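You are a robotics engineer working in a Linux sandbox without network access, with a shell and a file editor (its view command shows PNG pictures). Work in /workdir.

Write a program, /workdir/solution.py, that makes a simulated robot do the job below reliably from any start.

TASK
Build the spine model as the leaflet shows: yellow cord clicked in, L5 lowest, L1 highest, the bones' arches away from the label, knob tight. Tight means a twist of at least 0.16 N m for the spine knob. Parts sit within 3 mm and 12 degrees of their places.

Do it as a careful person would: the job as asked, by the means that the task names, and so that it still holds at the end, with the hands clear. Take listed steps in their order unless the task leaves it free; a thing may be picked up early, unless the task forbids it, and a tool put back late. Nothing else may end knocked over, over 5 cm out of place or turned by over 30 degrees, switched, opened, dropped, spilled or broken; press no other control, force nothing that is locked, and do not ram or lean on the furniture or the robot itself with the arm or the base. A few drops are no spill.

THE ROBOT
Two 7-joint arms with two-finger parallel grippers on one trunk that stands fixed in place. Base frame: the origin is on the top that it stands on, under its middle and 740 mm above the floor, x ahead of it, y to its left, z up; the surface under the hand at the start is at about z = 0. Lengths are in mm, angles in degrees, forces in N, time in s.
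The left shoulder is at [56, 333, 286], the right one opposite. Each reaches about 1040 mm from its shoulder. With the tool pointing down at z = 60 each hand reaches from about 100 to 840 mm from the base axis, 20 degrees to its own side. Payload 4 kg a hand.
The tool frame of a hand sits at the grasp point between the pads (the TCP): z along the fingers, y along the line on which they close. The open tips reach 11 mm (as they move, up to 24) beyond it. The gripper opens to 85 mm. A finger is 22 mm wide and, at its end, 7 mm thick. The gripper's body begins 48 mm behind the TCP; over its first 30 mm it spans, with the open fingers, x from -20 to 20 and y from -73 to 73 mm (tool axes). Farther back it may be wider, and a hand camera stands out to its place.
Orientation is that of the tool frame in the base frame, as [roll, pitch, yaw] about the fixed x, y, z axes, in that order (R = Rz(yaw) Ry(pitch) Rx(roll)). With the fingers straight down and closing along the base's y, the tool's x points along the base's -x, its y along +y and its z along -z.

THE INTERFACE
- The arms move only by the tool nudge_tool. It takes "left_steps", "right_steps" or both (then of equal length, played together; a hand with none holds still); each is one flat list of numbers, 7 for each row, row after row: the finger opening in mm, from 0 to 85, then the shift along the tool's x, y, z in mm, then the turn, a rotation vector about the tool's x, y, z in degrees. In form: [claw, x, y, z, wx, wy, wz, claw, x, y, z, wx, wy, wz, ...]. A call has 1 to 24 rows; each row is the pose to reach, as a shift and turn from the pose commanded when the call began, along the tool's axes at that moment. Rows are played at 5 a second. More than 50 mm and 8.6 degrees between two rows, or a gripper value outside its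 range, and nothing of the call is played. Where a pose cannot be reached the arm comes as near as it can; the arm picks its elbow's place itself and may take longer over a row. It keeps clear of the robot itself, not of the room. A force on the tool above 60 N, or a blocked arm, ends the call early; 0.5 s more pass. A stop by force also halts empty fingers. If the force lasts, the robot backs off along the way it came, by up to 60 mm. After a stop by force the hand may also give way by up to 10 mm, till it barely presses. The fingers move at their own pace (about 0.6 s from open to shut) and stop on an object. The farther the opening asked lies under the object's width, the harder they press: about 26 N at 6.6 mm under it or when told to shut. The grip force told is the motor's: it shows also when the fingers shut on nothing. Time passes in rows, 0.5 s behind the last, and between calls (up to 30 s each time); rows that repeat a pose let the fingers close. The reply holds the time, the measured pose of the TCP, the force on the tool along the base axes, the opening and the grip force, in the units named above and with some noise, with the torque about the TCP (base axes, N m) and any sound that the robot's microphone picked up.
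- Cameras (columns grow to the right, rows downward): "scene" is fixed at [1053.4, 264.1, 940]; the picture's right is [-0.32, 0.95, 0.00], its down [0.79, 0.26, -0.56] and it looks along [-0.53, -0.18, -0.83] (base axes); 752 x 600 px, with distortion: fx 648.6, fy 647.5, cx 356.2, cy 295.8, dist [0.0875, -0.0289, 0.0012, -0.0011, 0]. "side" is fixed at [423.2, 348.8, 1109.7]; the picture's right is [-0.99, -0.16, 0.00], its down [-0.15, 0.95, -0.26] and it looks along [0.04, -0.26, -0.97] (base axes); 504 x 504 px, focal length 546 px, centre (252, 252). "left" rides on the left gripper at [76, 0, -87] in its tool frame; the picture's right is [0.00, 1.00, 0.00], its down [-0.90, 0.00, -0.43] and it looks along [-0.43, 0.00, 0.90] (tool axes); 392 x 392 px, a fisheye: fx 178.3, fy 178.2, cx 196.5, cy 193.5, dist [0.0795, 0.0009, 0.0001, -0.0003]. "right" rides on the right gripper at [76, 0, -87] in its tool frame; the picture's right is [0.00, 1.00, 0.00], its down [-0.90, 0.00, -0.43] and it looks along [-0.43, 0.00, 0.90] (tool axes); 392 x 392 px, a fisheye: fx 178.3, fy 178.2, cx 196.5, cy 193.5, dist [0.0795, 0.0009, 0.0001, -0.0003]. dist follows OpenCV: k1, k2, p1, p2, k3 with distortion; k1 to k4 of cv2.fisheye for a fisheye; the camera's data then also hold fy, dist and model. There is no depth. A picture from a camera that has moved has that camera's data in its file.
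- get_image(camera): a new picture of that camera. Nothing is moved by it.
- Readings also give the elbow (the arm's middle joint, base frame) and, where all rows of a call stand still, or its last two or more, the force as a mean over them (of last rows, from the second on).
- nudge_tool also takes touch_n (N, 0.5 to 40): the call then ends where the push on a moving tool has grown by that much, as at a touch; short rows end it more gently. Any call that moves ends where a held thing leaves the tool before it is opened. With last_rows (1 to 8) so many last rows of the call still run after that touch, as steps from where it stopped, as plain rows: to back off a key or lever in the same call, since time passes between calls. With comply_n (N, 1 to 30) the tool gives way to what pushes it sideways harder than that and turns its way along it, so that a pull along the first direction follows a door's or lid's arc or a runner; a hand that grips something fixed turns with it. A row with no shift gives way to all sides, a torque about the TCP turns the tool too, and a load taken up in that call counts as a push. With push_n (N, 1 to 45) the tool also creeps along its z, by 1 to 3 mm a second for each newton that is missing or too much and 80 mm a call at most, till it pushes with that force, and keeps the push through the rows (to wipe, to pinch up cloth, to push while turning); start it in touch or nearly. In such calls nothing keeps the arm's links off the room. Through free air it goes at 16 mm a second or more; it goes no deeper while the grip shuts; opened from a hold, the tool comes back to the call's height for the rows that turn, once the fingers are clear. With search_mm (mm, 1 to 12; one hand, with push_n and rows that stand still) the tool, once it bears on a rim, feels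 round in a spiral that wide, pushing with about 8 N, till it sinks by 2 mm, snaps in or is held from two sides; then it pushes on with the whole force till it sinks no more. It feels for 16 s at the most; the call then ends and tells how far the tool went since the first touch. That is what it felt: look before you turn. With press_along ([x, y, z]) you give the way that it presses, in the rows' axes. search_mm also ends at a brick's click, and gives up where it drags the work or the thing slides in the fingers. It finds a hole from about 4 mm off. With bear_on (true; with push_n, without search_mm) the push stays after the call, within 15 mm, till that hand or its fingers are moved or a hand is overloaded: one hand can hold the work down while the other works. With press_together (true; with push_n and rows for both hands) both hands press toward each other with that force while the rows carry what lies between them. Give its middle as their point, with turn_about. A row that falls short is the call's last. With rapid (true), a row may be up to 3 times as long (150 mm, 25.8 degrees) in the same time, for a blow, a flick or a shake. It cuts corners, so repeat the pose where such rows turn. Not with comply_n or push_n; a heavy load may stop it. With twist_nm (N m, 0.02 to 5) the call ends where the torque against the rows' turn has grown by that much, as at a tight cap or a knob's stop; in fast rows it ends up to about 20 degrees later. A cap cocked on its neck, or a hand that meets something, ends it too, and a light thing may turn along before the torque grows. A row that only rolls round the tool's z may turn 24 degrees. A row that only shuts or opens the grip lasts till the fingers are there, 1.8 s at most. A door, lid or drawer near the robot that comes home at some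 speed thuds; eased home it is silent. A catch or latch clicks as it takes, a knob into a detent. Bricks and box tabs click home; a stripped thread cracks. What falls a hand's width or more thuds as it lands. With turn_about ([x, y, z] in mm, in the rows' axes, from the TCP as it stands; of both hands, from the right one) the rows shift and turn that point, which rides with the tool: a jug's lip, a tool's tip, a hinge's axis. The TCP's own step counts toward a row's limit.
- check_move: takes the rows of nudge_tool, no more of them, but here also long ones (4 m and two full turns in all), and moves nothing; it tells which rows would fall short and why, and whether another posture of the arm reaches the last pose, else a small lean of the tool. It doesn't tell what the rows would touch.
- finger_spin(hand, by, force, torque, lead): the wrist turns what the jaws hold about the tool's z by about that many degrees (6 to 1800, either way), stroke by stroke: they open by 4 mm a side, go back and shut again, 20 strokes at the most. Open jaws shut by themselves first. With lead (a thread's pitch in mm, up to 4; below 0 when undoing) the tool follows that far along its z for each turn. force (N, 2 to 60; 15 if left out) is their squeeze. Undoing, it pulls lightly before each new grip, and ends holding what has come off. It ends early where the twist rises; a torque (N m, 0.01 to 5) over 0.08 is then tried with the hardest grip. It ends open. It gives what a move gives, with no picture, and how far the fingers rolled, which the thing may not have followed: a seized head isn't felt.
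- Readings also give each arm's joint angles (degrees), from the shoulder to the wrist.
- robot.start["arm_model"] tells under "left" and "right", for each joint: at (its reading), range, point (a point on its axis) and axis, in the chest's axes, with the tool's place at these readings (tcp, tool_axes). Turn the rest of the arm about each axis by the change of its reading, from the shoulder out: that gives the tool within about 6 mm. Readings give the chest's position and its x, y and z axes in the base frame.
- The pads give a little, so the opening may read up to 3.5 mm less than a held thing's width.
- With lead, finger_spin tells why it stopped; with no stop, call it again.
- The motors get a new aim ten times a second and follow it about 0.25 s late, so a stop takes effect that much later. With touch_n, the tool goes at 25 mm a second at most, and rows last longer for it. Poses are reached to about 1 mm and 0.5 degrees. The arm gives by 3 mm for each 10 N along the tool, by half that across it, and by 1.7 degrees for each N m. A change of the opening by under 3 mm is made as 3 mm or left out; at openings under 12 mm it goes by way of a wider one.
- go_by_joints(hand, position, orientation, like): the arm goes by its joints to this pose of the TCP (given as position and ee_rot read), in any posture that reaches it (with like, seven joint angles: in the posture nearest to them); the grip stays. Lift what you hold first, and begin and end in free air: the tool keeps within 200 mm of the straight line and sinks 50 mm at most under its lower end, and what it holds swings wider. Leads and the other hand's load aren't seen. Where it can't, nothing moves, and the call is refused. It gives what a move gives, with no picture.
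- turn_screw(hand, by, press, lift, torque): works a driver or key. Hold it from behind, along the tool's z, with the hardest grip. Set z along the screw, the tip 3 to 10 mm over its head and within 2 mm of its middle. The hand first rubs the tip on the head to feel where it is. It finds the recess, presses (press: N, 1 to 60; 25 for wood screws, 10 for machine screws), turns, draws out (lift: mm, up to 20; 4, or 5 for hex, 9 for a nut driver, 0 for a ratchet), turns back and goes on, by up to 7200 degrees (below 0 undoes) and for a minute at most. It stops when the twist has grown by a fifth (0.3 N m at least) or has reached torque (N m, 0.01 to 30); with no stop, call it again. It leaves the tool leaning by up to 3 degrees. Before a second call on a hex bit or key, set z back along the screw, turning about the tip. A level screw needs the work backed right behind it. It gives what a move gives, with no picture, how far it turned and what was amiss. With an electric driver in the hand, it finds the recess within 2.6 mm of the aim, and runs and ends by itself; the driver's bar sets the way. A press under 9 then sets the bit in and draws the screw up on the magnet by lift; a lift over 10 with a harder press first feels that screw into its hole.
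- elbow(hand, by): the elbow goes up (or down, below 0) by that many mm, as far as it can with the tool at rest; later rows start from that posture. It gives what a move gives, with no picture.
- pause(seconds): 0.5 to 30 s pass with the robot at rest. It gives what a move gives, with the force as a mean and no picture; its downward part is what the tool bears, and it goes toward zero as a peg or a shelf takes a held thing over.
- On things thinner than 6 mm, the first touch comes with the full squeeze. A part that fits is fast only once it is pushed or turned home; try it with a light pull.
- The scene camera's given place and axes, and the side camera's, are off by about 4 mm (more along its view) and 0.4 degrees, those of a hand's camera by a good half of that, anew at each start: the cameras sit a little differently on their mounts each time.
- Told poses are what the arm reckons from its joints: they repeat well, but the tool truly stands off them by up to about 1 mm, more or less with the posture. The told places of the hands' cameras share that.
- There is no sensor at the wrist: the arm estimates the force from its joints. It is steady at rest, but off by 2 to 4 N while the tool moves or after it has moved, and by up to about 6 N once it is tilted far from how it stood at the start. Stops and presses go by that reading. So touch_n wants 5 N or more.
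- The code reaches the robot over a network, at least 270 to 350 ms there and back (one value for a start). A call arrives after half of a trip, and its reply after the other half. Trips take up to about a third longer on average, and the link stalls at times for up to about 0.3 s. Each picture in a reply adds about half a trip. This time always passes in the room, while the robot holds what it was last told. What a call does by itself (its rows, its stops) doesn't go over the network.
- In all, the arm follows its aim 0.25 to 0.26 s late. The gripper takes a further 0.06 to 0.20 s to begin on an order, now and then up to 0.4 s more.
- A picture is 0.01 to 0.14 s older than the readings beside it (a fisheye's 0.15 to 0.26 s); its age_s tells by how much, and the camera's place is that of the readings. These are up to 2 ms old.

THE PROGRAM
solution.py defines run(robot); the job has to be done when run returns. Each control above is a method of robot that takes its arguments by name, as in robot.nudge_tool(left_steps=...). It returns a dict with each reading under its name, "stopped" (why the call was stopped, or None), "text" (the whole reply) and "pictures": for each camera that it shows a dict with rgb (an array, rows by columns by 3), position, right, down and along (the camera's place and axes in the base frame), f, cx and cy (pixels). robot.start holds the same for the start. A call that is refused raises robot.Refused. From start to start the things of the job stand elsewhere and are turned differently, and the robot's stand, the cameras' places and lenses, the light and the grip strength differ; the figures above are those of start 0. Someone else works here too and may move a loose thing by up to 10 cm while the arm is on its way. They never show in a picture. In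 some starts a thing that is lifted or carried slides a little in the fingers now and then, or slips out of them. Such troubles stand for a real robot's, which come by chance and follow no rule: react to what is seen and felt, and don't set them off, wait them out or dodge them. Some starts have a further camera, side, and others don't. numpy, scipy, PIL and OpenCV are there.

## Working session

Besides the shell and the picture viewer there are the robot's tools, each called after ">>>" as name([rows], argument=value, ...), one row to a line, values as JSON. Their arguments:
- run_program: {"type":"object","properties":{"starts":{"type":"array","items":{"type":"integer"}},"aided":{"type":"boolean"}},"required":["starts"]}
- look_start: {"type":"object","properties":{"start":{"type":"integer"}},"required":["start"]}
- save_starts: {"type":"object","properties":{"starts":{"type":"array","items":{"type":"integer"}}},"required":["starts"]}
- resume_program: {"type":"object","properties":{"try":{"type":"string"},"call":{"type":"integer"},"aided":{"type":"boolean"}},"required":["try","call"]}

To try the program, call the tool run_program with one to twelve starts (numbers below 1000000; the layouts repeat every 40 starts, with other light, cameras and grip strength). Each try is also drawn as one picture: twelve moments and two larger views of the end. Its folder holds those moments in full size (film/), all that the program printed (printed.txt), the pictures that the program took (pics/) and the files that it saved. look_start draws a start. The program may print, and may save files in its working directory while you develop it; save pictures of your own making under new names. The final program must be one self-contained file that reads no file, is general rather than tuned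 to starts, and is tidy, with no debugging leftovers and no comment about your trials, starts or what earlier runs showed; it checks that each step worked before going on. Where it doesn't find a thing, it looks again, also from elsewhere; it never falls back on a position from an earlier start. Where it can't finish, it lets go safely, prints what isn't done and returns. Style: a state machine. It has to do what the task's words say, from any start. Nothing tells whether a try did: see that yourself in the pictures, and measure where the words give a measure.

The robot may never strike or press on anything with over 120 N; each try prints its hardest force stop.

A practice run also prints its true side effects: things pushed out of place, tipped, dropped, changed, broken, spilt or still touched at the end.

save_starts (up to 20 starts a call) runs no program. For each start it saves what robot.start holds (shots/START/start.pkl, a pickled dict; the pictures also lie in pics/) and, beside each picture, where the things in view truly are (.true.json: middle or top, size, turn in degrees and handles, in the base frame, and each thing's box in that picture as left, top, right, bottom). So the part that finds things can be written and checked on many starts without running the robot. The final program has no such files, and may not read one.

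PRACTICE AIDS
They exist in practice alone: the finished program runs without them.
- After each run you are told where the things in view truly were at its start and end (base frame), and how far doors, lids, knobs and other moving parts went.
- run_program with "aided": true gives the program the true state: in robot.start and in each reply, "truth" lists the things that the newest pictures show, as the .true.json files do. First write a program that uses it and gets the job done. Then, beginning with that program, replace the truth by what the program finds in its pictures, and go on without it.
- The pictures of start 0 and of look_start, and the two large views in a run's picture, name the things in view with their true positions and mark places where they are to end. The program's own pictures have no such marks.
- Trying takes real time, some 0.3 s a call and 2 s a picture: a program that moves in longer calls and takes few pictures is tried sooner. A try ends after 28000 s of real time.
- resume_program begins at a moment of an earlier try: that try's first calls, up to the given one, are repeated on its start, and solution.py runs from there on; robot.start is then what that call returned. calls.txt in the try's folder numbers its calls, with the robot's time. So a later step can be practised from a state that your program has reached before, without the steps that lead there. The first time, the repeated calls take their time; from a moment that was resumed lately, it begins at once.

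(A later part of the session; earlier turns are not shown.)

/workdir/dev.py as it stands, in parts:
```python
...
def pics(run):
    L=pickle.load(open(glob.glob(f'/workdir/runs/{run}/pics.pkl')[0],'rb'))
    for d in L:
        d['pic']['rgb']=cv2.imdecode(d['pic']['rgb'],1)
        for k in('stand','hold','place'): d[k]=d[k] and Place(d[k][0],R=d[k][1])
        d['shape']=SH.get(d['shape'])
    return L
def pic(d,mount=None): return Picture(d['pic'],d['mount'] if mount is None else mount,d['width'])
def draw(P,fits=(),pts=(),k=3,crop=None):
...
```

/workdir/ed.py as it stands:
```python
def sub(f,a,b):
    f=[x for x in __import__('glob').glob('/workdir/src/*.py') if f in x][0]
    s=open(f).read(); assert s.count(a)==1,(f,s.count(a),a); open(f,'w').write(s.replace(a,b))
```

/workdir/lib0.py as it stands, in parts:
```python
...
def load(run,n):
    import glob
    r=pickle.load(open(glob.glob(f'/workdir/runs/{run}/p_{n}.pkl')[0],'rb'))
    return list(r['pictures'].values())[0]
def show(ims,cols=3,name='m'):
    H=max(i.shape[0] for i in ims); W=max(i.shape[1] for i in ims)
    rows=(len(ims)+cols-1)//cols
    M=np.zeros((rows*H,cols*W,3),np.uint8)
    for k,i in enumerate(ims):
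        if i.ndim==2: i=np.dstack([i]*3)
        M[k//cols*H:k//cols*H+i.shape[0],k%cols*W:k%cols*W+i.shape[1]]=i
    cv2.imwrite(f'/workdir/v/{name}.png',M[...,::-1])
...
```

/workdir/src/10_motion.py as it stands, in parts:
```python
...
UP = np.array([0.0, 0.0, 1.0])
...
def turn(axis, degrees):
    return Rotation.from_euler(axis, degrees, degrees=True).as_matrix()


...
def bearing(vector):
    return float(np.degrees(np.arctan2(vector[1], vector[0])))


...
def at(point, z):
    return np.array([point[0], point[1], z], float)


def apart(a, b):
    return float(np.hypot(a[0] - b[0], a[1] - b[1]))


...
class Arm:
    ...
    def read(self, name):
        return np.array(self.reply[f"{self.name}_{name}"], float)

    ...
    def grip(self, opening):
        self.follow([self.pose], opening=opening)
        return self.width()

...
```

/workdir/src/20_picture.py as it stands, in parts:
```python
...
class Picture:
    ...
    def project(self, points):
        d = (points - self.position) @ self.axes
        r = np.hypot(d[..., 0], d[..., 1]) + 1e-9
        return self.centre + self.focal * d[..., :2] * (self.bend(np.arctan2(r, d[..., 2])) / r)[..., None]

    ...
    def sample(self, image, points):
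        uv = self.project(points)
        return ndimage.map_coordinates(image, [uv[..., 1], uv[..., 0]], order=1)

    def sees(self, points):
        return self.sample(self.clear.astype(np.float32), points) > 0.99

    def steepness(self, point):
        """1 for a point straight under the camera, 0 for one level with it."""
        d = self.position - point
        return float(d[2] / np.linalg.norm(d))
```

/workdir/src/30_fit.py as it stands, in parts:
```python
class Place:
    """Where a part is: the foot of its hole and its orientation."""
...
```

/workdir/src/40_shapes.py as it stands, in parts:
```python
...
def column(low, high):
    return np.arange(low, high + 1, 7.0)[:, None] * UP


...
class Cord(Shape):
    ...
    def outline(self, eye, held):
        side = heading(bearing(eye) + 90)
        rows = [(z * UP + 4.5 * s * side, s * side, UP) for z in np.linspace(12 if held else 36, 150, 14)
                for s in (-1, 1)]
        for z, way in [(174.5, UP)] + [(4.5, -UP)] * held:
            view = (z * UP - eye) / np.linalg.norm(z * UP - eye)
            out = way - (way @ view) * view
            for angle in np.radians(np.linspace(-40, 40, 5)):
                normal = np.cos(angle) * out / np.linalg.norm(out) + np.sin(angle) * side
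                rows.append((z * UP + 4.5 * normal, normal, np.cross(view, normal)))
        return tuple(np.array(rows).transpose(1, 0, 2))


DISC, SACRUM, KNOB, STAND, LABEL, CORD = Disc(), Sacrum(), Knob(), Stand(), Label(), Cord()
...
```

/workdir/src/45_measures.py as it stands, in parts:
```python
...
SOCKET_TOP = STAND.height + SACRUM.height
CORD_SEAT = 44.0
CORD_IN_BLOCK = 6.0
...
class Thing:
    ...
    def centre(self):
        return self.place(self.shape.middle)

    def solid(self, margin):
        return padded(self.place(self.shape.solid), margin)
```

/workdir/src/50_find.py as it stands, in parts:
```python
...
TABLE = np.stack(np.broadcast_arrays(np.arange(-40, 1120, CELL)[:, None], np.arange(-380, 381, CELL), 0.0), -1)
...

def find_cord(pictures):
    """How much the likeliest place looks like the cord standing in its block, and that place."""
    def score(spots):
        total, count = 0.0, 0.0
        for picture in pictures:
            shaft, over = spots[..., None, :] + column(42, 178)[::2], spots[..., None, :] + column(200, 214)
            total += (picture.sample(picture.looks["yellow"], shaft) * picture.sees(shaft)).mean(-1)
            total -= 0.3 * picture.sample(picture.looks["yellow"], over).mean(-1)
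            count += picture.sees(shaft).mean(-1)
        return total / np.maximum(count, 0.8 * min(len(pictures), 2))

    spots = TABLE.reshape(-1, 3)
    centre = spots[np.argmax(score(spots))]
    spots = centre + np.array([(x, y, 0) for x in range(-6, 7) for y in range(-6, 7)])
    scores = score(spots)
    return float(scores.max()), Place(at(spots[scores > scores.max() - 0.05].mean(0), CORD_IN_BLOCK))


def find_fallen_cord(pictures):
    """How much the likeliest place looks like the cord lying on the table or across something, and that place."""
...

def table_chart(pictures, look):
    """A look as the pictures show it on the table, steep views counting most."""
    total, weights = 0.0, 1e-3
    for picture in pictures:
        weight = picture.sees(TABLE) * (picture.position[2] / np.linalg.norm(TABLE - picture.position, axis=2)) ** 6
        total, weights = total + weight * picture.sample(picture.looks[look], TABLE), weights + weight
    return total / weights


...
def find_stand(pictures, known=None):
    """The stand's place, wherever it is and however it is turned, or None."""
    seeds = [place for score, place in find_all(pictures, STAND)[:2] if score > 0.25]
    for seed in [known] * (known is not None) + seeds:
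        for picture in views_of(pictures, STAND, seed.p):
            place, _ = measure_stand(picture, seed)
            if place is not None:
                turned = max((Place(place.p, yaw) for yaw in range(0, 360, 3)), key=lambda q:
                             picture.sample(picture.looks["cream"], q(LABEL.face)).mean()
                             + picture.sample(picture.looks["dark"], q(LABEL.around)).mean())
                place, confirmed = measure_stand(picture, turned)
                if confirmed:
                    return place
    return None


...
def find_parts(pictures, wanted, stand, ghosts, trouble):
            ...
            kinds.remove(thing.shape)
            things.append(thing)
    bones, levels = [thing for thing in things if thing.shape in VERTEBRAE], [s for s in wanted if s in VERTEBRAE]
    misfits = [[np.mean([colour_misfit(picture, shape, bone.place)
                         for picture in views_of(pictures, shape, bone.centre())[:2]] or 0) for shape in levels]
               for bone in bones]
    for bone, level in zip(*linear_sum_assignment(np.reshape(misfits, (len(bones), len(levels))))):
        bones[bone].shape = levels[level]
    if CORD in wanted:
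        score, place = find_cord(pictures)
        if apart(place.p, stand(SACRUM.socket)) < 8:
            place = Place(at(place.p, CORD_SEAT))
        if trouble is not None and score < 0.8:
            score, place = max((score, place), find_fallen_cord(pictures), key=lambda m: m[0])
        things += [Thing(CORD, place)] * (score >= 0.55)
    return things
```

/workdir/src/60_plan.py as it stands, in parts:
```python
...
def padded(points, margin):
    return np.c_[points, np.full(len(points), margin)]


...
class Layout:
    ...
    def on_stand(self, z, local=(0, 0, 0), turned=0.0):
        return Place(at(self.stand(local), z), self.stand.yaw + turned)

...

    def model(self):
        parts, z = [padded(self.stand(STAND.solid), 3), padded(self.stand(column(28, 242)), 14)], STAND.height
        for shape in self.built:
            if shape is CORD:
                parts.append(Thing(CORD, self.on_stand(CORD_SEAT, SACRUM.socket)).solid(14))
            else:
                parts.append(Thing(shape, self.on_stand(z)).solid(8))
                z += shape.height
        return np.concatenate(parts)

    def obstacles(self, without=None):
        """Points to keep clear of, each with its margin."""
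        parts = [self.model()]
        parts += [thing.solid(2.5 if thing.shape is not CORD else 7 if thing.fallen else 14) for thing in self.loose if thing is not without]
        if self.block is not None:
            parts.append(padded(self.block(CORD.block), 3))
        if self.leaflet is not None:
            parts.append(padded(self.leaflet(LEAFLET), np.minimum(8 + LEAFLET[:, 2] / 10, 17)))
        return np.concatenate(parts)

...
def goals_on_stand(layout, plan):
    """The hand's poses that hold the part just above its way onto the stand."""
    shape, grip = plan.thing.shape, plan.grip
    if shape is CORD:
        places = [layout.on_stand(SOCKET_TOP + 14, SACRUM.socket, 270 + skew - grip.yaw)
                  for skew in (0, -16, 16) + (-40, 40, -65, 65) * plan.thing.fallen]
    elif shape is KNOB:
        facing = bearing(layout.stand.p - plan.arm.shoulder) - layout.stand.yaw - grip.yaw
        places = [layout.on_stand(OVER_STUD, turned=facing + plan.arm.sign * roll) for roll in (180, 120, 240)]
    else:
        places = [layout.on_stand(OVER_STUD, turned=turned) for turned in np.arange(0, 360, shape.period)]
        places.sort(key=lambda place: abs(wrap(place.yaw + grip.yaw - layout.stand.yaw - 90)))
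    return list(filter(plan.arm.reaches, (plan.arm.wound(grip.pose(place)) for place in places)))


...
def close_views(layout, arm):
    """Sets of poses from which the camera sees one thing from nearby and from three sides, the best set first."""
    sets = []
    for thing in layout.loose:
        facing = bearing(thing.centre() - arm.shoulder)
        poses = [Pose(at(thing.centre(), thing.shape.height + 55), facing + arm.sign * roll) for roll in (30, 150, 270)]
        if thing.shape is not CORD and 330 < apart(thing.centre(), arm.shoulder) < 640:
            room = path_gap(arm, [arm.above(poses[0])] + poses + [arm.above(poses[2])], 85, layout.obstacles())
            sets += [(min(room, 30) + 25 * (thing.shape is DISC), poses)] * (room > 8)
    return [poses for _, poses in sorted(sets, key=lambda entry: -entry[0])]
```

View /workdir/v/m.png

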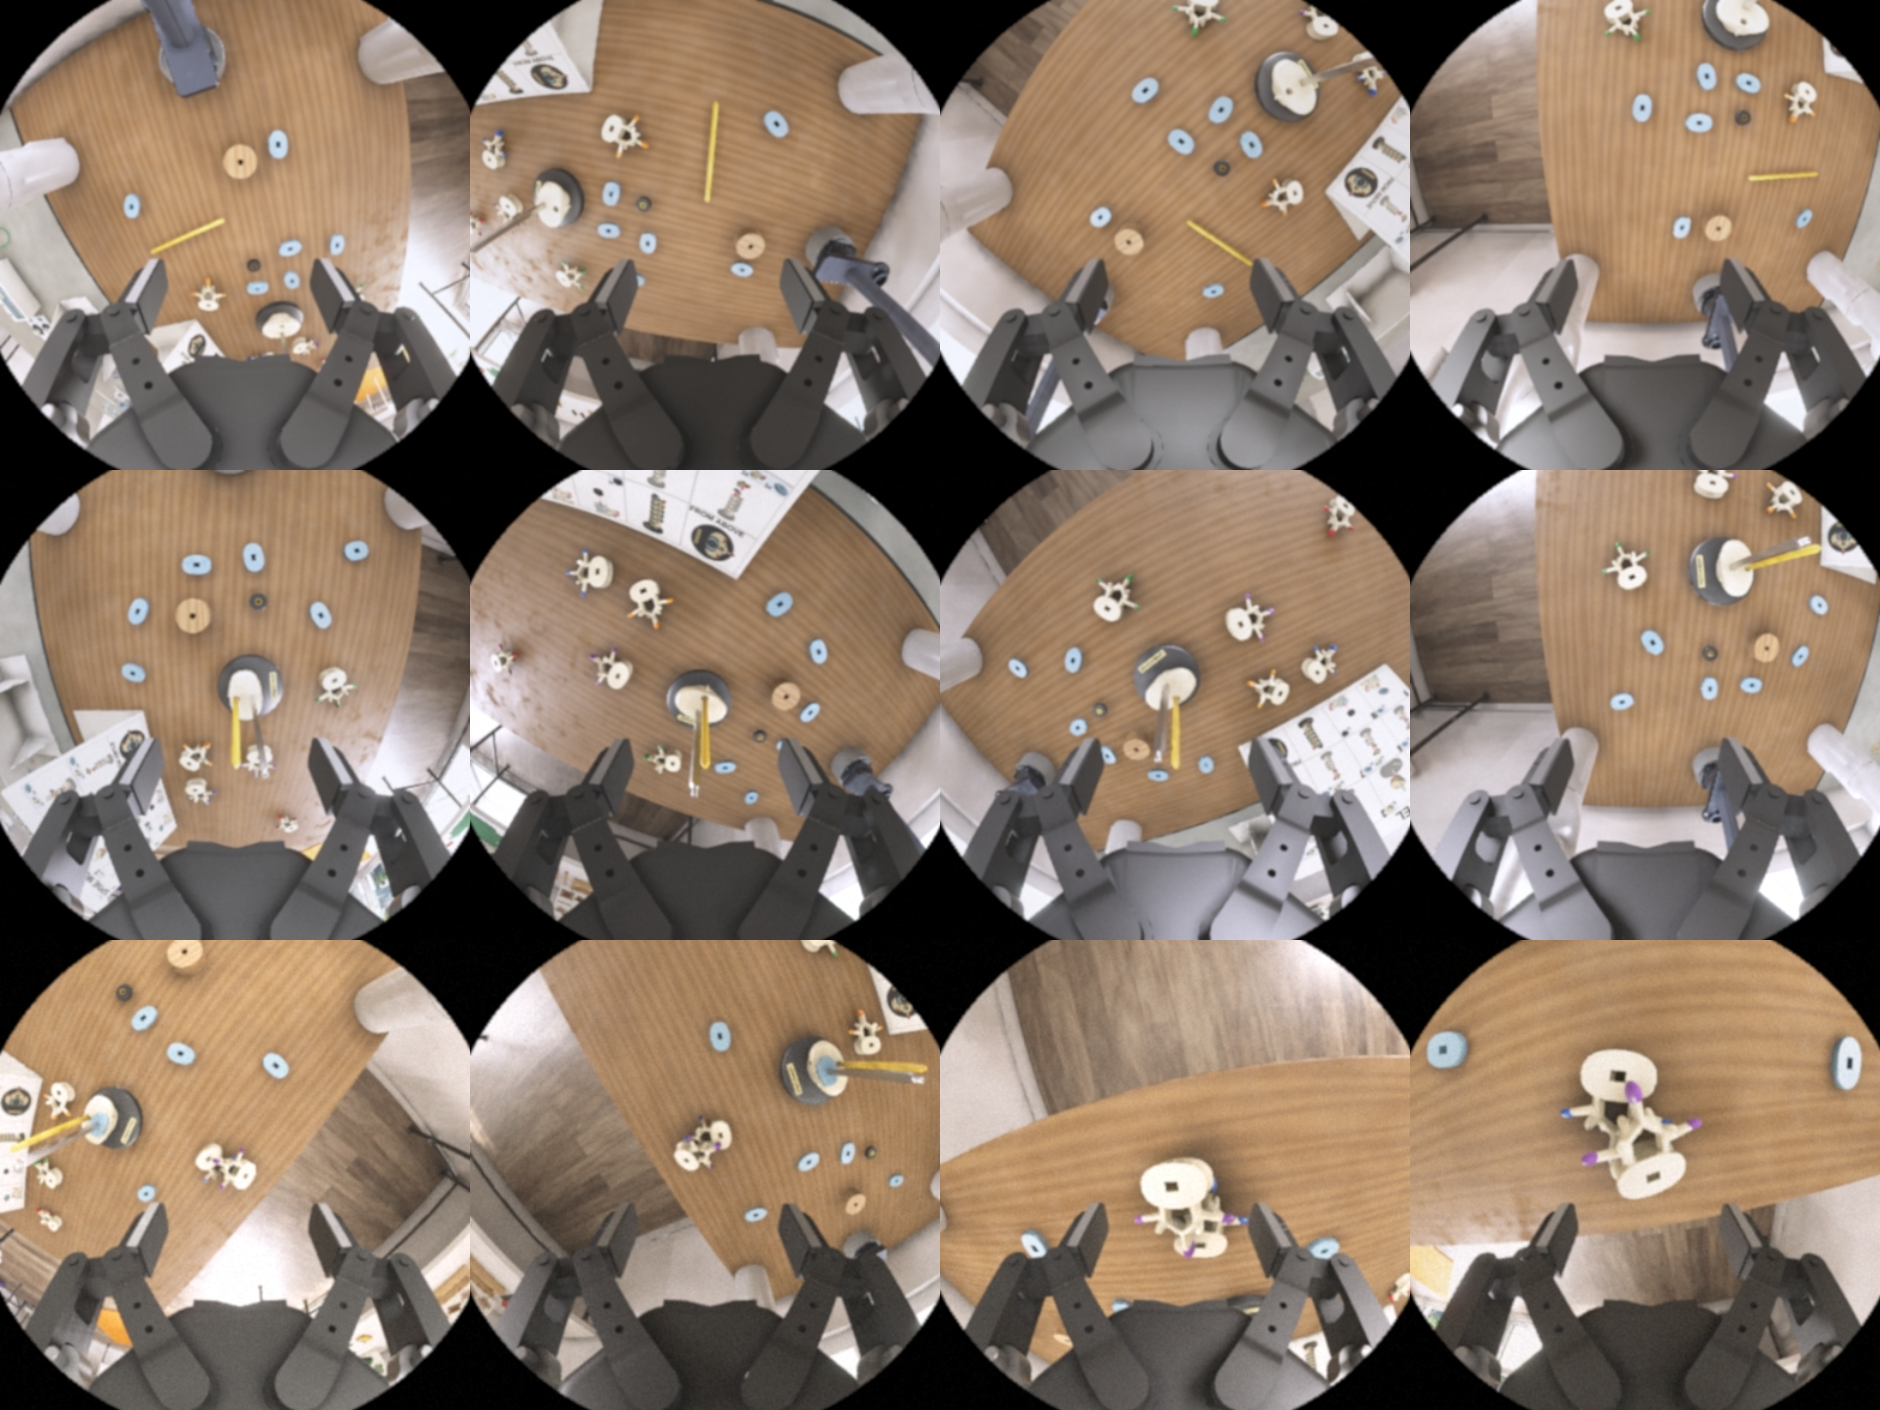

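```bash
cd /workdir; grep -h SLIP runs/0*/log.txt | cut -c1-100; cat > /tmp/a.py <<'E'
from dev import *
L=pics('025_start64')
P=[pic(d) for d in L[19:32]]
ch=ndimage.gaussian_filter(table_chart(P,'yellow'),2)
patches,count=ndimage.label(ch>0.08)
for k in range(1,count+1): print(k,(patches==k).sum(),TABLE[patches==k].mean(0),ch[patches==k].max())
s,pl=find_fallen_cord(P); print(s,pl([0,0,89.5]),pl.yaw,pl.lean)
for p in P: print(p.position.round(), round(float(p.steepness(np.array([300,-129,0.]))),2))
L2=pics('025_start68'); P2=[pic(d) for d in L2[32:45]]
st=L2[44]['stand']; print(st(SACRUM.socket), find_cord(P2)[1].p)
for p in P2:
    sh=at(st(SACRUM.socket),0)+column(62,220)
    print(p.position.round(), p.sees(sh).mean().round(2), p.sample(p.looks['yellow'],sh).round(1))
E
python - < /tmp/a.py; cat src/20_picture.py; cat src/30_fit.py
```

```text
456 p46 SLIP disc [612.7 161.3 44.6] 0.00
673 p72 SLIP disc [302.7 67.4 103.8] 0.00
513 p53 SLIP L4 [586.0 216.2 44.8] 11.2
596 p65 SLIP disc [342.6 14.4 44.2] 32.7
565 p57 SLIP disc [443.1 163.3 44.9] 5.70
685 p75 SLIP L3 [610.3 127.2 45.6] 31.5
810 p90 SLIP L2 [570.9 -35.2 44.9] 0.00
469 p61 SLIP L4 [796.2 -31.3 46.2] 0.00
1 344 [ 300.3372093  -137.79069767    0.        ] 0.5522712996778741
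2 12 [ 418. -122.    0.] 0.11310938455570099
0.0 [ 305.96919644 -181.4053711    -7.88247583] -97.86830127371893 149.24751839114302
[141.  26. 393.] 0.87
[ 318. -160.  392.] 1.0
[391.  86. 392.] 0.86
[362. 171. 419.] 0.81
[ 314. -118.  417.] 1.0
[573.  43. 418.] 0.79
[679.  96. 415.] 0.69
[ 422. -125.  419.] 0.96
[258. -64. 419.] 0.98
[326. 226. 419.] 0.76
[428. 291. 419.] 0.69
[678. 250. 434.] 0.63
[591. -55. 438.] 0.82
[438.39085331   4.6506982   36.        ] [439.   5.   6.]
[288.   7. 390.] 1.0 [0.6 0.8 0.8 0.9 1.  1.  1.  1.  1.  1.  1.  1.  1.  1.  1.  1.  1.  1.
 1.  1.  1.  1.  1. ]
[ 511. -125.  389.] 1.0 [0.3 0.4 0.6 0.7 0.8 0.9 1.  1.  1.  1.  1.  1.  1.  1.  1.  1.  1.  1.
 1.  1.  1.  1.  1. ]
[514. 135. 390.] 1.0 [0.4 0.5 0.7 0.9 1.  1.  1.  1.  1.  1.  1.  1.  1.  1.  1.  1.  1.  1.
 1.  0.9 0.8 0.7 0.3]
[364. 171. 414.] 1.0 [0.6 0.8 1.  1.  1.  1.  1.  1.  1.  1.  1.  1.  1.  1.  1.  1.  1.  1.
 1.  1.  1.  1.  0.9]
[ 314. -120.  415.] 1.0 [1. 1. 1. 1. 1. 1. 1. 1. 1. 1. 1. 1. 1. 1. 1. 1. 1. 1. 1. 1. 1. 1. 1.]
[574.  41. 414.] 1.0 [0.5 0.5 0.5 0.7 0.7 0.8 1.  1.  1.  1.  1.  1.  1.  1.  1.  1.  1.  1.
 1.  1.  1.  1.  1. ]
[681.  93. 413.] 0.0 [0.2 0.4 0.8 1.  1.  1.  1.  1.  0.9 0.1 0.  0.  0.  0.  0.  0.  0.  0.
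 0.  0.  0.  0.  0. ]
[ 419. -124.  415.] 1.0 [0.9 1.  1.  1.  1.  1.  1.  1.  1.  1.  1.  1.  1.  1.  1.  1.  1.  1.
 1.  1.  1.  1.  1. ]
[254. -58. 414.] 1.0 [0.7 0.6 0.5 0.4 0.4 0.4 0.6 0.7 0.7 0.7 0.9 1.  1.  0.9 0.6 0.3 0.3 0.6
 0.7 0.3 0.  0.1 0.5]
[323. 232. 414.] 1.0 [0.7 1.  1.  1.  1.  1.  1.  1.  1.  1.  1.  1.  1.  1.  1.  1.  1.  1.
 1.  1.  1.  1.  0.6]
[429. 297. 413.] 1.0 [0. 0. 0. 0. 0. 0. 0. 0. 0. 0. 0. 0. 0. 0. 0. 0. 0. 0. 0. 0. 0. 0. 0.]
[682. 252. 431.] 0.0 [0.  0.  0.  0.  0.  0.5 1.  1.  1.  1.  0.9 0.4 0.  0.  0.  0.  0.  0.
 0.  0.  0.  0.  0. ]
[593. -58. 436.] 1.0 [0.1 0.2 0.3 0.5 0.6 0.8 0.9 0.9 0.9 0.9 0.9 1.  1.  1.  1.  1.  1.  1.
 1.  1.  1.  1.  1. ]


def ramp(values, none, full):
    return np.clip((values - none) / (full - none), 0, 1)


class Picture:
    """A hand camera's picture, with its lens, its corrected mount and colours relative to the table."""

    def __init__(self, data, mount, opening=85.0):
        self.data, self.opening = data, opening
        self.rgb = np.asarray(data["rgb"], np.float32)
        self.focal = np.array([data["f"], data.get("fy", data["f"])])
        self.centre = np.array([data["cx"], data["cy"]])
        self.remount(mount)
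        pixels = np.dstack(np.meshgrid(np.arange(self.rgb.shape[1]), np.arange(self.rgb.shape[0])))
        du, dv = np.moveaxis(pixels - self.centre, 2, 0)
        past_fingers = (dv < 5 + 0.2 * opening) | ((np.abs(du) < 0.66 * opening) & (dv < 1.2 * opening))
        self.clear = ndimage.binary_erosion(self.rgb.max(2) > 6, iterations=3) & past_fingers
        rays = self.rays(pixels)
        ground = self.position - rays * (self.position[2] / np.minimum(rays[..., 2:], -0.05))
        on_table = self.clear & (np.abs(ground[..., 0] - 520) < 520) & (np.abs(ground[..., 1]) < 340)
        smooth = cv2.GaussianBlur(self.rgb, (0, 0), 0.6)
        log = np.log(smooth + 6)
        colour = np.dstack([log[..., 0] - log[..., 1], log[..., 2] - log[..., 1], log[..., 1]])
        sample = colour[on_table if on_table.sum() > 500 else self.clear]
        warmth = sample[:, 0] - sample[:, 1]
        table = np.median(sample[warmth > np.percentile(warmth, 90) - 0.2], axis=0)
        self.brightness = float(np.exp(table[2]))
        self.red, self.blue, light = np.moveaxis(colour - table, 2, 0).astype(np.float32)
        cool = self.blue - self.red
        bright = ramp(light, 0.0, np.clip(0.6 * np.log(261 / self.brightness), 0.05, 0.2))
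        clipped_blue = ramp(smooth[..., 2], 225, 245) * ramp(smooth[..., 2] - smooth[..., 0], 8, 24)
        self.looks = {
            "wood": ramp(cool, 0.3, 0.15) * ramp(cool, -0.3, -0.18),
            "pale": ramp(cool, 0.12, 0.28) * bright,
            "blue": np.maximum(ramp(cool, 0.38, 0.56), clipped_blue) * bright,
            "dark": ramp(cool, 0.12, 0.26) * ramp(light, 0.22, 0.02),
            "cream": ramp(cool, 0.45, 0.35) * ramp(light, -0.05, 0.2),
            "brass": ramp(cool, 0.35, 0.15),
            "yellow": ramp(self.blue, -0.12, -0.3),
            "dull": ramp(light, 0.3, 0.0),
        }

    def remount(self, mount):
        axes = np.array([self.data["right"], self.data["down"], self.data["along"]]).T
        self.position = self.data["position"] + axes @ mount[:3]
        self.axes = axes @ Rotation.from_rotvec(mount[3:], degrees=True).as_matrix()

    def bend(self, angle):
        k = self.data["dist"]
        a2 = angle * angle
        return angle * (1 + a2 * (k[0] + a2 * (k[1] + a2 * (k[2] + a2 * k[3]))))

    def project(self, points):
        d = (points - self.position) @ self.axes
        r = np.hypot(d[..., 0], d[..., 1]) + 1e-9
        return self.centre + self.focal * d[..., :2] * (self.bend(np.arctan2(r, d[..., 2])) / r)[..., None]

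    def rays(self, pixels):
        d = (np.asarray(pixels, float) - self.centre) / self.focal
        r = np.hypot(d[..., 0], d[..., 1]) + 1e-9
        angles = np.linspace(0, 1.6, 400)
        angle = np.interp(r, self.bend(angles), angles)
        return np.concatenate([d * (np.sin(angle) / r)[..., None], np.cos(angle)[..., None]], -1) @ self.axes.T

    def sample(self, image, points):
        uv = self.project(points)
        return ndimage.map_coordinates(image, [uv[..., 1], uv[..., 0]], order=1)

    def sees(self, points):
        return self.sample(self.clear.astype(np.float32), points) > 0.99

    def steepness(self, point):
        """1 for a point straight under the camera, 0 for one level with it."""
        d = self.position - point
        return float(d[2] / np.linalg.norm(d))


class Place:
    """Where a part is: the foot of its hole and its orientation."""

    def __init__(self, p, yaw=0.0, R=None):
        self.p = np.array(p, float)
        self.R = turn("z", yaw) if R is None else R
        self.yaw = bearing(self.R[:, 0] - np.cross(UP, self.R[:, 1]))
        self.lean = float(np.degrees(np.arccos(np.clip(self.R[2, 2], -1, 1))))

    def __call__(self, local):
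        return self.p + np.asarray(local, float) @ self.R.T

    def within(self, p, R):
        """This place in the frame (p, R)."""
        return Place((self.p - p) @ R, R=R.T @ self.R)

    def carried(self, p, R):
        """This place, given in the frame (p, R), in the base frame."""
        return Place(p + R @ self.p, R=R @ self.R)

    def moved(self, motion, pivot=None):
        """Shifted by motion[:3] and turned about the pivot by the rotation vector motion[3:]."""
        pivot = self.p if pivot is None else pivot
        spin = Rotation.from_rotvec(motion[3:], degrees=True).as_matrix()
        return Place(pivot + motion[:3] + spin @ (self.p - pivot), R=spin @ self.R)


ON_TABLE = np.eye(6)[[0, 1, 5]] * [[4.0], [4.0], [5.0]]
AS_GRIPPED = np.diag([2.0, 0.8, 0.01, 0.01, 0.01, 3.0])
AS_SLID = np.diag([3.0, 0.8, 3.0, 0.3, 6.0, 3.0])
AS_SWUNG = np.diag([0.5, 0.8, 0.01, 0.5, 4.0, 0.01])


def find_edges(picture, image, points, normals, tangents, reach):
    """Looks along each normal for the place where the image falls most steeply."""
    start = picture.project(points)
    along = picture.project(points + 0.3 * tangents) - start
    across = np.stack([along[:, 1], -along[:, 0]], 1)
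    across /= np.linalg.norm(across, axis=1, keepdims=True) + 1e-9
    outward = picture.project(points + 0.3 * normals) - start
    across *= np.where((across * outward).sum(1) < 0, -1, 1)[:, None]
    steps = np.arange(-reach - 1.5, reach + 1.51, 0.25)
    uv = start[:, None] + steps[:, None] * across[:, None]
    profile = ndimage.map_coordinates(image, [uv[..., 1], uv[..., 0]], order=1, mode="nearest")
    fall = np.maximum(-4 * ndimage.gaussian_filter1d(profile, 1.5, axis=1, order=1, mode="nearest"), 0)
    best = np.argmax(fall * np.exp(-0.5 * (steps / reach) ** 2) * (np.abs(steps) <= reach), axis=1)
    strength = fall[np.arange(len(best)), best]
    near = np.abs(steps - steps[best][:, None]) <= 1.5
    mass = near * np.maximum(fall - 0.55 * strength[:, None], 0) + 1e-9
    offset = (mass * steps).sum(1) / mass.sum(1)
    return start + offset[:, None] * across, across, strength


class Fit:
    """Moves a shape until its outline lies on a picture's edges.

    Each of the freedoms is a motion of the size that is to be expected.
    share tells how much of the outline ends up on an edge."""

    def __init__(self, picture, shape, place, freedoms=ON_TABLE, reaches=(3.5, 2.5, 1.5), pivot=None):
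        self.picture = picture
        image, held = shape.image(picture), pivot is not None
        x = np.zeros(len(freedoms) + 1)

        def misses(y):
            return self.misses(place.moved(y[:-1] @ freedoms, pivot), 0.1 * y[-1])

        for reach in reaches:
            now = place.moved(x[:-1] @ freedoms, pivot)
            self.local, normals, tangents = shape.outline(now.R.T @ (picture.position - now.p), held)
            self.edge, self.across, strength = find_edges(picture, image, now(self.local), normals @ now.R.T,
                                                          tangents @ now.R.T, reach)
            points = now(self.local)
            shown = shape.off_pads(picture, points) if held else shape.shown(picture, points, normals @ now.R.T)
            firm = shown * np.clip(strength / (0.08 * picture.brightness) - 0.25, 0, 1)
            for _ in range(3):
                miss = misses(x)
                slope = np.stack([(misses(x + 0.01 * e) - miss) / 0.01 for e in np.eye(len(x))], 1)
                self.weight = firm / (1 + (miss / (0.3 * reach)) ** 2)
                x -= np.linalg.solve(slope.T @ (self.weight[:, None] * slope) + 0.2 * np.eye(len(x)),
                                     slope.T @ (self.weight * miss) + 0.2 * x)
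        self.place, self.swell = place.moved(x[:-1] @ freedoms, pivot), 0.1 * x[-1]
        self.share = float(np.sum((np.abs(misses(x)) < 0.7) & (firm > 0.2)) / (shown.sum() if held else len(shown)))

    def misses(self, place, swell):
        return ((self.picture.project(place(self.local)) - self.edge) * self.across).sum(1) + swell


def agree(groups, mount=None):
    """One place on the table for each group of fits; given a camera mount, that is solved for too."""
    def misses(x):
        rows = [x[:6] / [3, 3, 3, 0.4, 0.4, 0.4] * 0.5, 0.1 * x[6:]]
        for fits, y in zip(groups, x[6:].reshape(-1, 4)):
            place = fits[0].place.moved(y[:3] @ ON_TABLE)
            for fit in fits:
                if mount is not None:
                    fit.picture.remount(x[:6])
                rows.append(np.sqrt(fit.weight) * fit.misses(place, y[3]))
        return np.concatenate(rows)

    x = np.zeros(6 + 4 * len(groups))
    x[:6] = 0 if mount is None else mount
    x = least_squares(misses, x, loss="soft_l1", f_scale=0.4, diff_step=None, max_nfev=25).x
    scatter = float(np.median(np.abs(misses(x)[len(x):])))
    return [fits[0].place.moved(y[:3] @ ON_TABLE) for fits, y in zip(groups, x[6:].reshape(-1, 4))], x[:6], scatter
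```

```bash
cd /workdir; cat > /tmp/e.py <<'E'
from ed import sub
import re
s=open('src/50_find.py').read()
a=s.index('def find_cord(pictures):'); b=s.index('def table_chart')
s=s[:a]+'''def find_upright_cord(pictures, spots, z, yaw=0.0):
    """How much the likeliest of the spots looks like the cord standing with its foot at z, and that place."""
    def score(spots):
        total, count = 0.0, 0.0
        shaft, over = spots[:, None] + column(z + 36, z + 172)[::2], spots[:, None] + column(z + 194, z + 208)
        for picture in pictures:
            total += (picture.sample(picture.looks["yellow"], shaft) * picture.sees(shaft)).mean(-1)
            total -= 0.3 * picture.sample(picture.looks["yellow"], over).mean(-1)
            count += picture.sees(shaft).mean(-1)
        return total / np.maximum(count, 0.8 * min(len(pictures), 2))

    spots = spots[np.argmax(score(spots))] + np.array([(x, y, 0) for x in range(-6, 7) for y in range(-6, 7)])
    scores = score(spots)
    return float(scores.max()), Place(at(spots[scores > scores.max() - 0.05].mean(0), z), yaw)


def find_fallen_cord(pictures):
    """How much the likeliest place looks like the cord lying on the table or across something, and that place."""
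    def place(x):
        """From the middle's x and y, the direction and the heights of both ends."""
        foot, head = np.clip(x[3:], 4.5, 70)
        R = turn("z", x[2]) @ turn("y", np.degrees(np.arccos((head - foot) / CORD.height)))
        return Place(at(x, (foot + head) / 2) - CORD.height / 2 * R[:, 2], R=R)

    def score(x):
        shaft = place(x)(np.linspace(2, CORD.height - 2, 40)[:, None] * UP)
        return np.mean([picture.sample(image, shaft).mean() for picture, image in zip(views, images)])

    patches, count = ndimage.label(ndimage.gaussian_filter(table_chart(pictures, "yellow"), 2) > 0.08)
    patch = TABLE[patches == 1 + np.argmax(np.bincount(patches.ravel(), minlength=2)[1:])]
    views = [p for p in pictures if count and p.steepness(patch.mean(0)) > 0.7 and p.sees(patch).mean() > 0.9]
    if len(views) < 2:
        return 0.0, None
    x = np.r_[patch.mean(0)[:2], bearing(np.linalg.svd(patch - patch.mean(0), full_matrices=False)[2][0]), 10, 10]
    for blur in (5, 2, 1):
        images = [ndimage.gaussian_filter(picture.looks["yellow"], blur) for picture in views]
        x[3:] = np.clip(x[3:], 4.5, 70)
        x = minimize(lambda x: -score(x), x, method="Nelder-Mead",
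                     options={"initial_simplex": x + blur * np.r_[np.zeros((1, 5)), np.eye(5)]}).x
    x[3:] *= x[3:] > 10
    return float(score(x)), place(x)


def find_cord(pictures, stand, dropped):
    """The cord's place, or None. It stands in its block unless it may have been dropped."""
    found = [find_upright_cord(pictures, TABLE.reshape(-1, 3), CORD_IN_BLOCK)]
    if dropped and found[0][0] < 0.8:
        found += [find_upright_cord(pictures, at(stand(SACRUM.socket), 0)[None], CORD_SEAT, stand.yaw + 270),
                  find_fallen_cord(pictures)]
    score, place = max(found, key=lambda entry: entry[0])
    note('cord scores', [f[0] for f in found], place.p, place.yaw, place.lean)  # DEV
    return place if score > 0.55 else None


'''+s[b:]
a=s.index('    if CORD in wanted:\n        score, place = find_cord')
s=s[:a]+'''    cord = find_cord(pictures, stand, trouble is not None) if CORD in wanted else None
    return things + [Thing(CORD, cord)] if cord else things
'''
open('src/50_find.py','w').write(s)
sub('find','''    for seed in [known] * (known is not None) + seeds:''','''    for seed in [known] + seeds if known else seeds:''')
sub('plan','''        places = [layout.on_stand(SOCKET_TOP + 14, SACRUM.socket, 270 + skew - grip.yaw)
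                  for skew in (0, -16, 16) + (-40, 40, -65, 65) * plan.thing.fallen]''','''        places = [layout.on_stand(SOCKET_TOP + 14, SACRUM.socket, 270 + skew - grip.yaw)
                  for skew in ((0, -16, 16, -40, 40, -65, 65) if plan.thing.fallen else (0, -16, 16))]''')
sub('plan','''            sets += [(min(room, 30) + 25 * (thing.shape is DISC), poses)] * (room > 8)''','''            if room > 8:
                sets.append((min(room, 30) + 25 * (thing.shape is DISC), poses))''')
sub('plan','''    def model(self):
        parts, z = [padded(self.stand(STAND.solid), 3), padded(self.stand(column(28, 242)), 14)], STAND.height''','''    def model(self, rod_margin):
        parts = [padded(self.stand(STAND.solid), 3), padded(self.stand(column(28, 242)), rod_margin)]
        z = STAND.height''')
sub('plan','''        parts = [self.model()]
        parts += [thing.solid(2.5 if thing.shape is not CORD else 7 if thing.fallen else 14) for thing in self.loose if thing is not without]''','''        parts = [self.model(5 if without and apart(without.centre(), self.stand.p) < 40 else 14)]
        parts += [thing.solid(2.5 if thing.shape is not CORD else 7 if thing.fallen else 14)
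                  for thing in self.loose if thing is not without]''')
sub('shapes','''        for z, way in [(174.5, UP)] + [(4.5, -UP)] * held:''','''        for z, way in [(174.5, UP), (4.5, -UP)][:2 if held else 1]:''')
E
python - < /tmp/e.py; grep -n "model(" src/*.py; cat > /tmp/a.py <<'E'
from dev import *
import time
def note(*a): print(*a)
import dev; dev.note=note
for run,a,b in (('025_start64',19,32),('025_start65',19,32),('025_start67',19,32),('025_start68',32,45),('025_start69',19,27),('025_start66',31,38),('025_start66',0,5)):
    L=pics(run); P=[pic(d) for d in L[a:b]]; st=L[min(b,len(L))-1]['stand'] or L[b]['stand']
    t=time.time(); pl=find_cord(P,st,True); print(run,len(P),pl and pl([0,0,89.5]).round(1),round(time.time()-t,1))
for s in (54,58,61,62,63,57):
    L=pics(f'024_start{s}'); D=pickle.load(open(f'runs/024_start{s}/drops.pkl','rb'))
    for d in D:
        if d['shape']!='cord': continue
        t=[t for tr in d['truth'] for t in tr or [] if t['name']=='yellow nerve cord'][-1]
        P=[pic(L[i]) for i in d['pics']]
        sc,pl=find_fallen_cord(P); print(s,round(sc,2),pl([0,0,89.5]).round(1),round(pl.yaw),round(pl.lean),t['centre'],t['yaw'],t['tilt'])
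E
python - < /tmp/a.py
```

```text
src/60_plan.py:168:    def model(self, rod_margin):
src/60_plan.py:181:        parts = [self.model(5 if without and apart(without.centre(), self.stand.p) < 40 else 14)]
cord scores [0.3179193610575662, 0.0, 0.6053889393806458] [286.95667677 -40.79563614   4.5       ] -81.38627694427116 89.99999999999999
025_start64 13 [ 300.4 -129.3    4.5] 10.5
cord scores [0.11031426702226911, 0.0, 0.4468056857585907] [190.52806033 108.53341401   4.5       ] -65.80530243453907 79.92218182037695
025_start65 8 None 5.7
cord scores [0.24284896850585938, 0.0, 0.9211676716804504] [224.19071751 -15.32764375   4.5       ] -11.08688849668616 89.99999999999999
025_start67 8 [312.  -32.5   4.5] 7.6
cord scores [0.45654661005193536, 0.8407930894331499, 0.0] [438.27320625   5.06246291  44.        ] 96.59713892077943 0.0
025_start68 13 [438.3   5.1 133.5] 9.7
cord scores [0.9233490398951939] [445.61538462 -17.61538462   6.        ] 0.0 0.0
025_start69 8 [445.6 -17.6  95.5] 4.5
cord scores [0.9380237261454264] [159.66666667 -43.06666667   6.        ] 0.0 0.0
025_start66 7 [159.7 -43.1  95.5] 4.6
cord scores [0.9663900207070744] [161.2 -38.1   6. ] 0.0 0.0
025_start66 5 [161.2 -38.1  95.5] 2.6
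54 0.91 [334.  124.1   4.5] 52 90 [335.0, 124.0, 4.0] -39.0 90
58 0.71 [469.4   5.1  24.1] 28 91 [472.0, 8.0, 24.0] -62.0 90
61 0.92 [ 473.2 -100.4    4.5] -33 90 [473.0, -99.0, 4.0] -123.0 90
62 0.87 [ 394.5 -116.9    4.5] 104 90 [395.0, -114.0, 4.0] -166.0 90
63 0.85 [131.4 -25.6  41.3] -23 94 [128.0, -23.0, 43.0] -87.0 85
57 0.84 [422.9 -64.5   4.5] 29 90 [425.0, -63.0, 4.0] 120.0 90
```

```bash
cd /workdir; cat > /tmp/a.py <<'E'
from dev import *
ims=[]
for run,a,b in (('025_start64',19,32),('025_start65',19,32)):
    L=pics(run); P=[pic(d) for d in L[a:b]]
    sc,pl=find_fallen_cord(P)
    sh=pl(np.linspace(2,177,40)[:,None]*UP)
    for p in P:
        print(run,p.position.round(),round(p.steepness(sh.mean(0)),2),p.sees(sh).mean(),p.sample(p.looks['yellow'],sh).mean().round(2),p.sample(p.blue,sh).mean().round(2))
    v=sorted(P,key=lambda p:-p.steepness(sh.mean(0)))[:3]
    for p in v:
        uv=p.project(sh.mean(0)).astype(int); c=np.clip(uv-70,0,392-140)
        ims.append(draw(p,pts=[sh[::3]],k=4,crop=(c[0],c[1],c[0]+140,c[1]+140)))
show(ims,3)
E
python - < /tmp/a.py
```

```text
025_start64 [141.  26. 393.] 0.87 1.0 0.6 -0.24
025_start64 [ 318. -160.  392.] 1.0 1.0 0.71 -0.26
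025_start64 [391.  86. 392.] 0.86 0.85 0.84 -0.29
025_start64 [362. 171. 419.] 0.8 1.0 0.79 -0.28
025_start64 [ 314. -118.  417.] 1.0 1.0 0.33 -0.18
025_start64 [573.  43. 418.] 0.79 0.7 0.61 -0.21
025_start64 [679.  96. 415.] 0.68 0.0 0.09 0.16
025_start64 [ 422. -125.  419.] 0.96 1.0 0.81 -0.3
025_start64 [258. -64. 419.] 0.98 1.0 0.42 -0.19
025_start64 [326. 226. 419.] 0.76 1.0 0.79 -0.27
025_start64 [428. 291. 419.] 0.69 1.0 0.95 -0.33
025_start64 [678. 250. 434.] 0.63 0.0 0.51 -0.08
025_start64 [591. -55. 438.] 0.82 0.0 0.41 -0.05
025_start65 [122.   3. 394.] 0.96 1.0 0.52 -0.2
025_start65 [ 283. -201.  395.] 0.85 1.0 0.6 -0.23
025_start65 [378.  42. 393.] 0.93 1.0 0.46 -0.2
025_start65 [366. 174. 417.] 0.89 1.0 0.61 -0.25
025_start65 [ 316. -116.  419.] 0.92 1.0 0.29 -0.17
025_start65 [576.  44. 418.] 0.75 1.0 0.47 -0.2
025_start65 [680.  96. 417.] 0.65 0.0 0.0 0.24
025_start65 [ 423. -124.  419.] 0.85 1.0 0.52 -0.21
```

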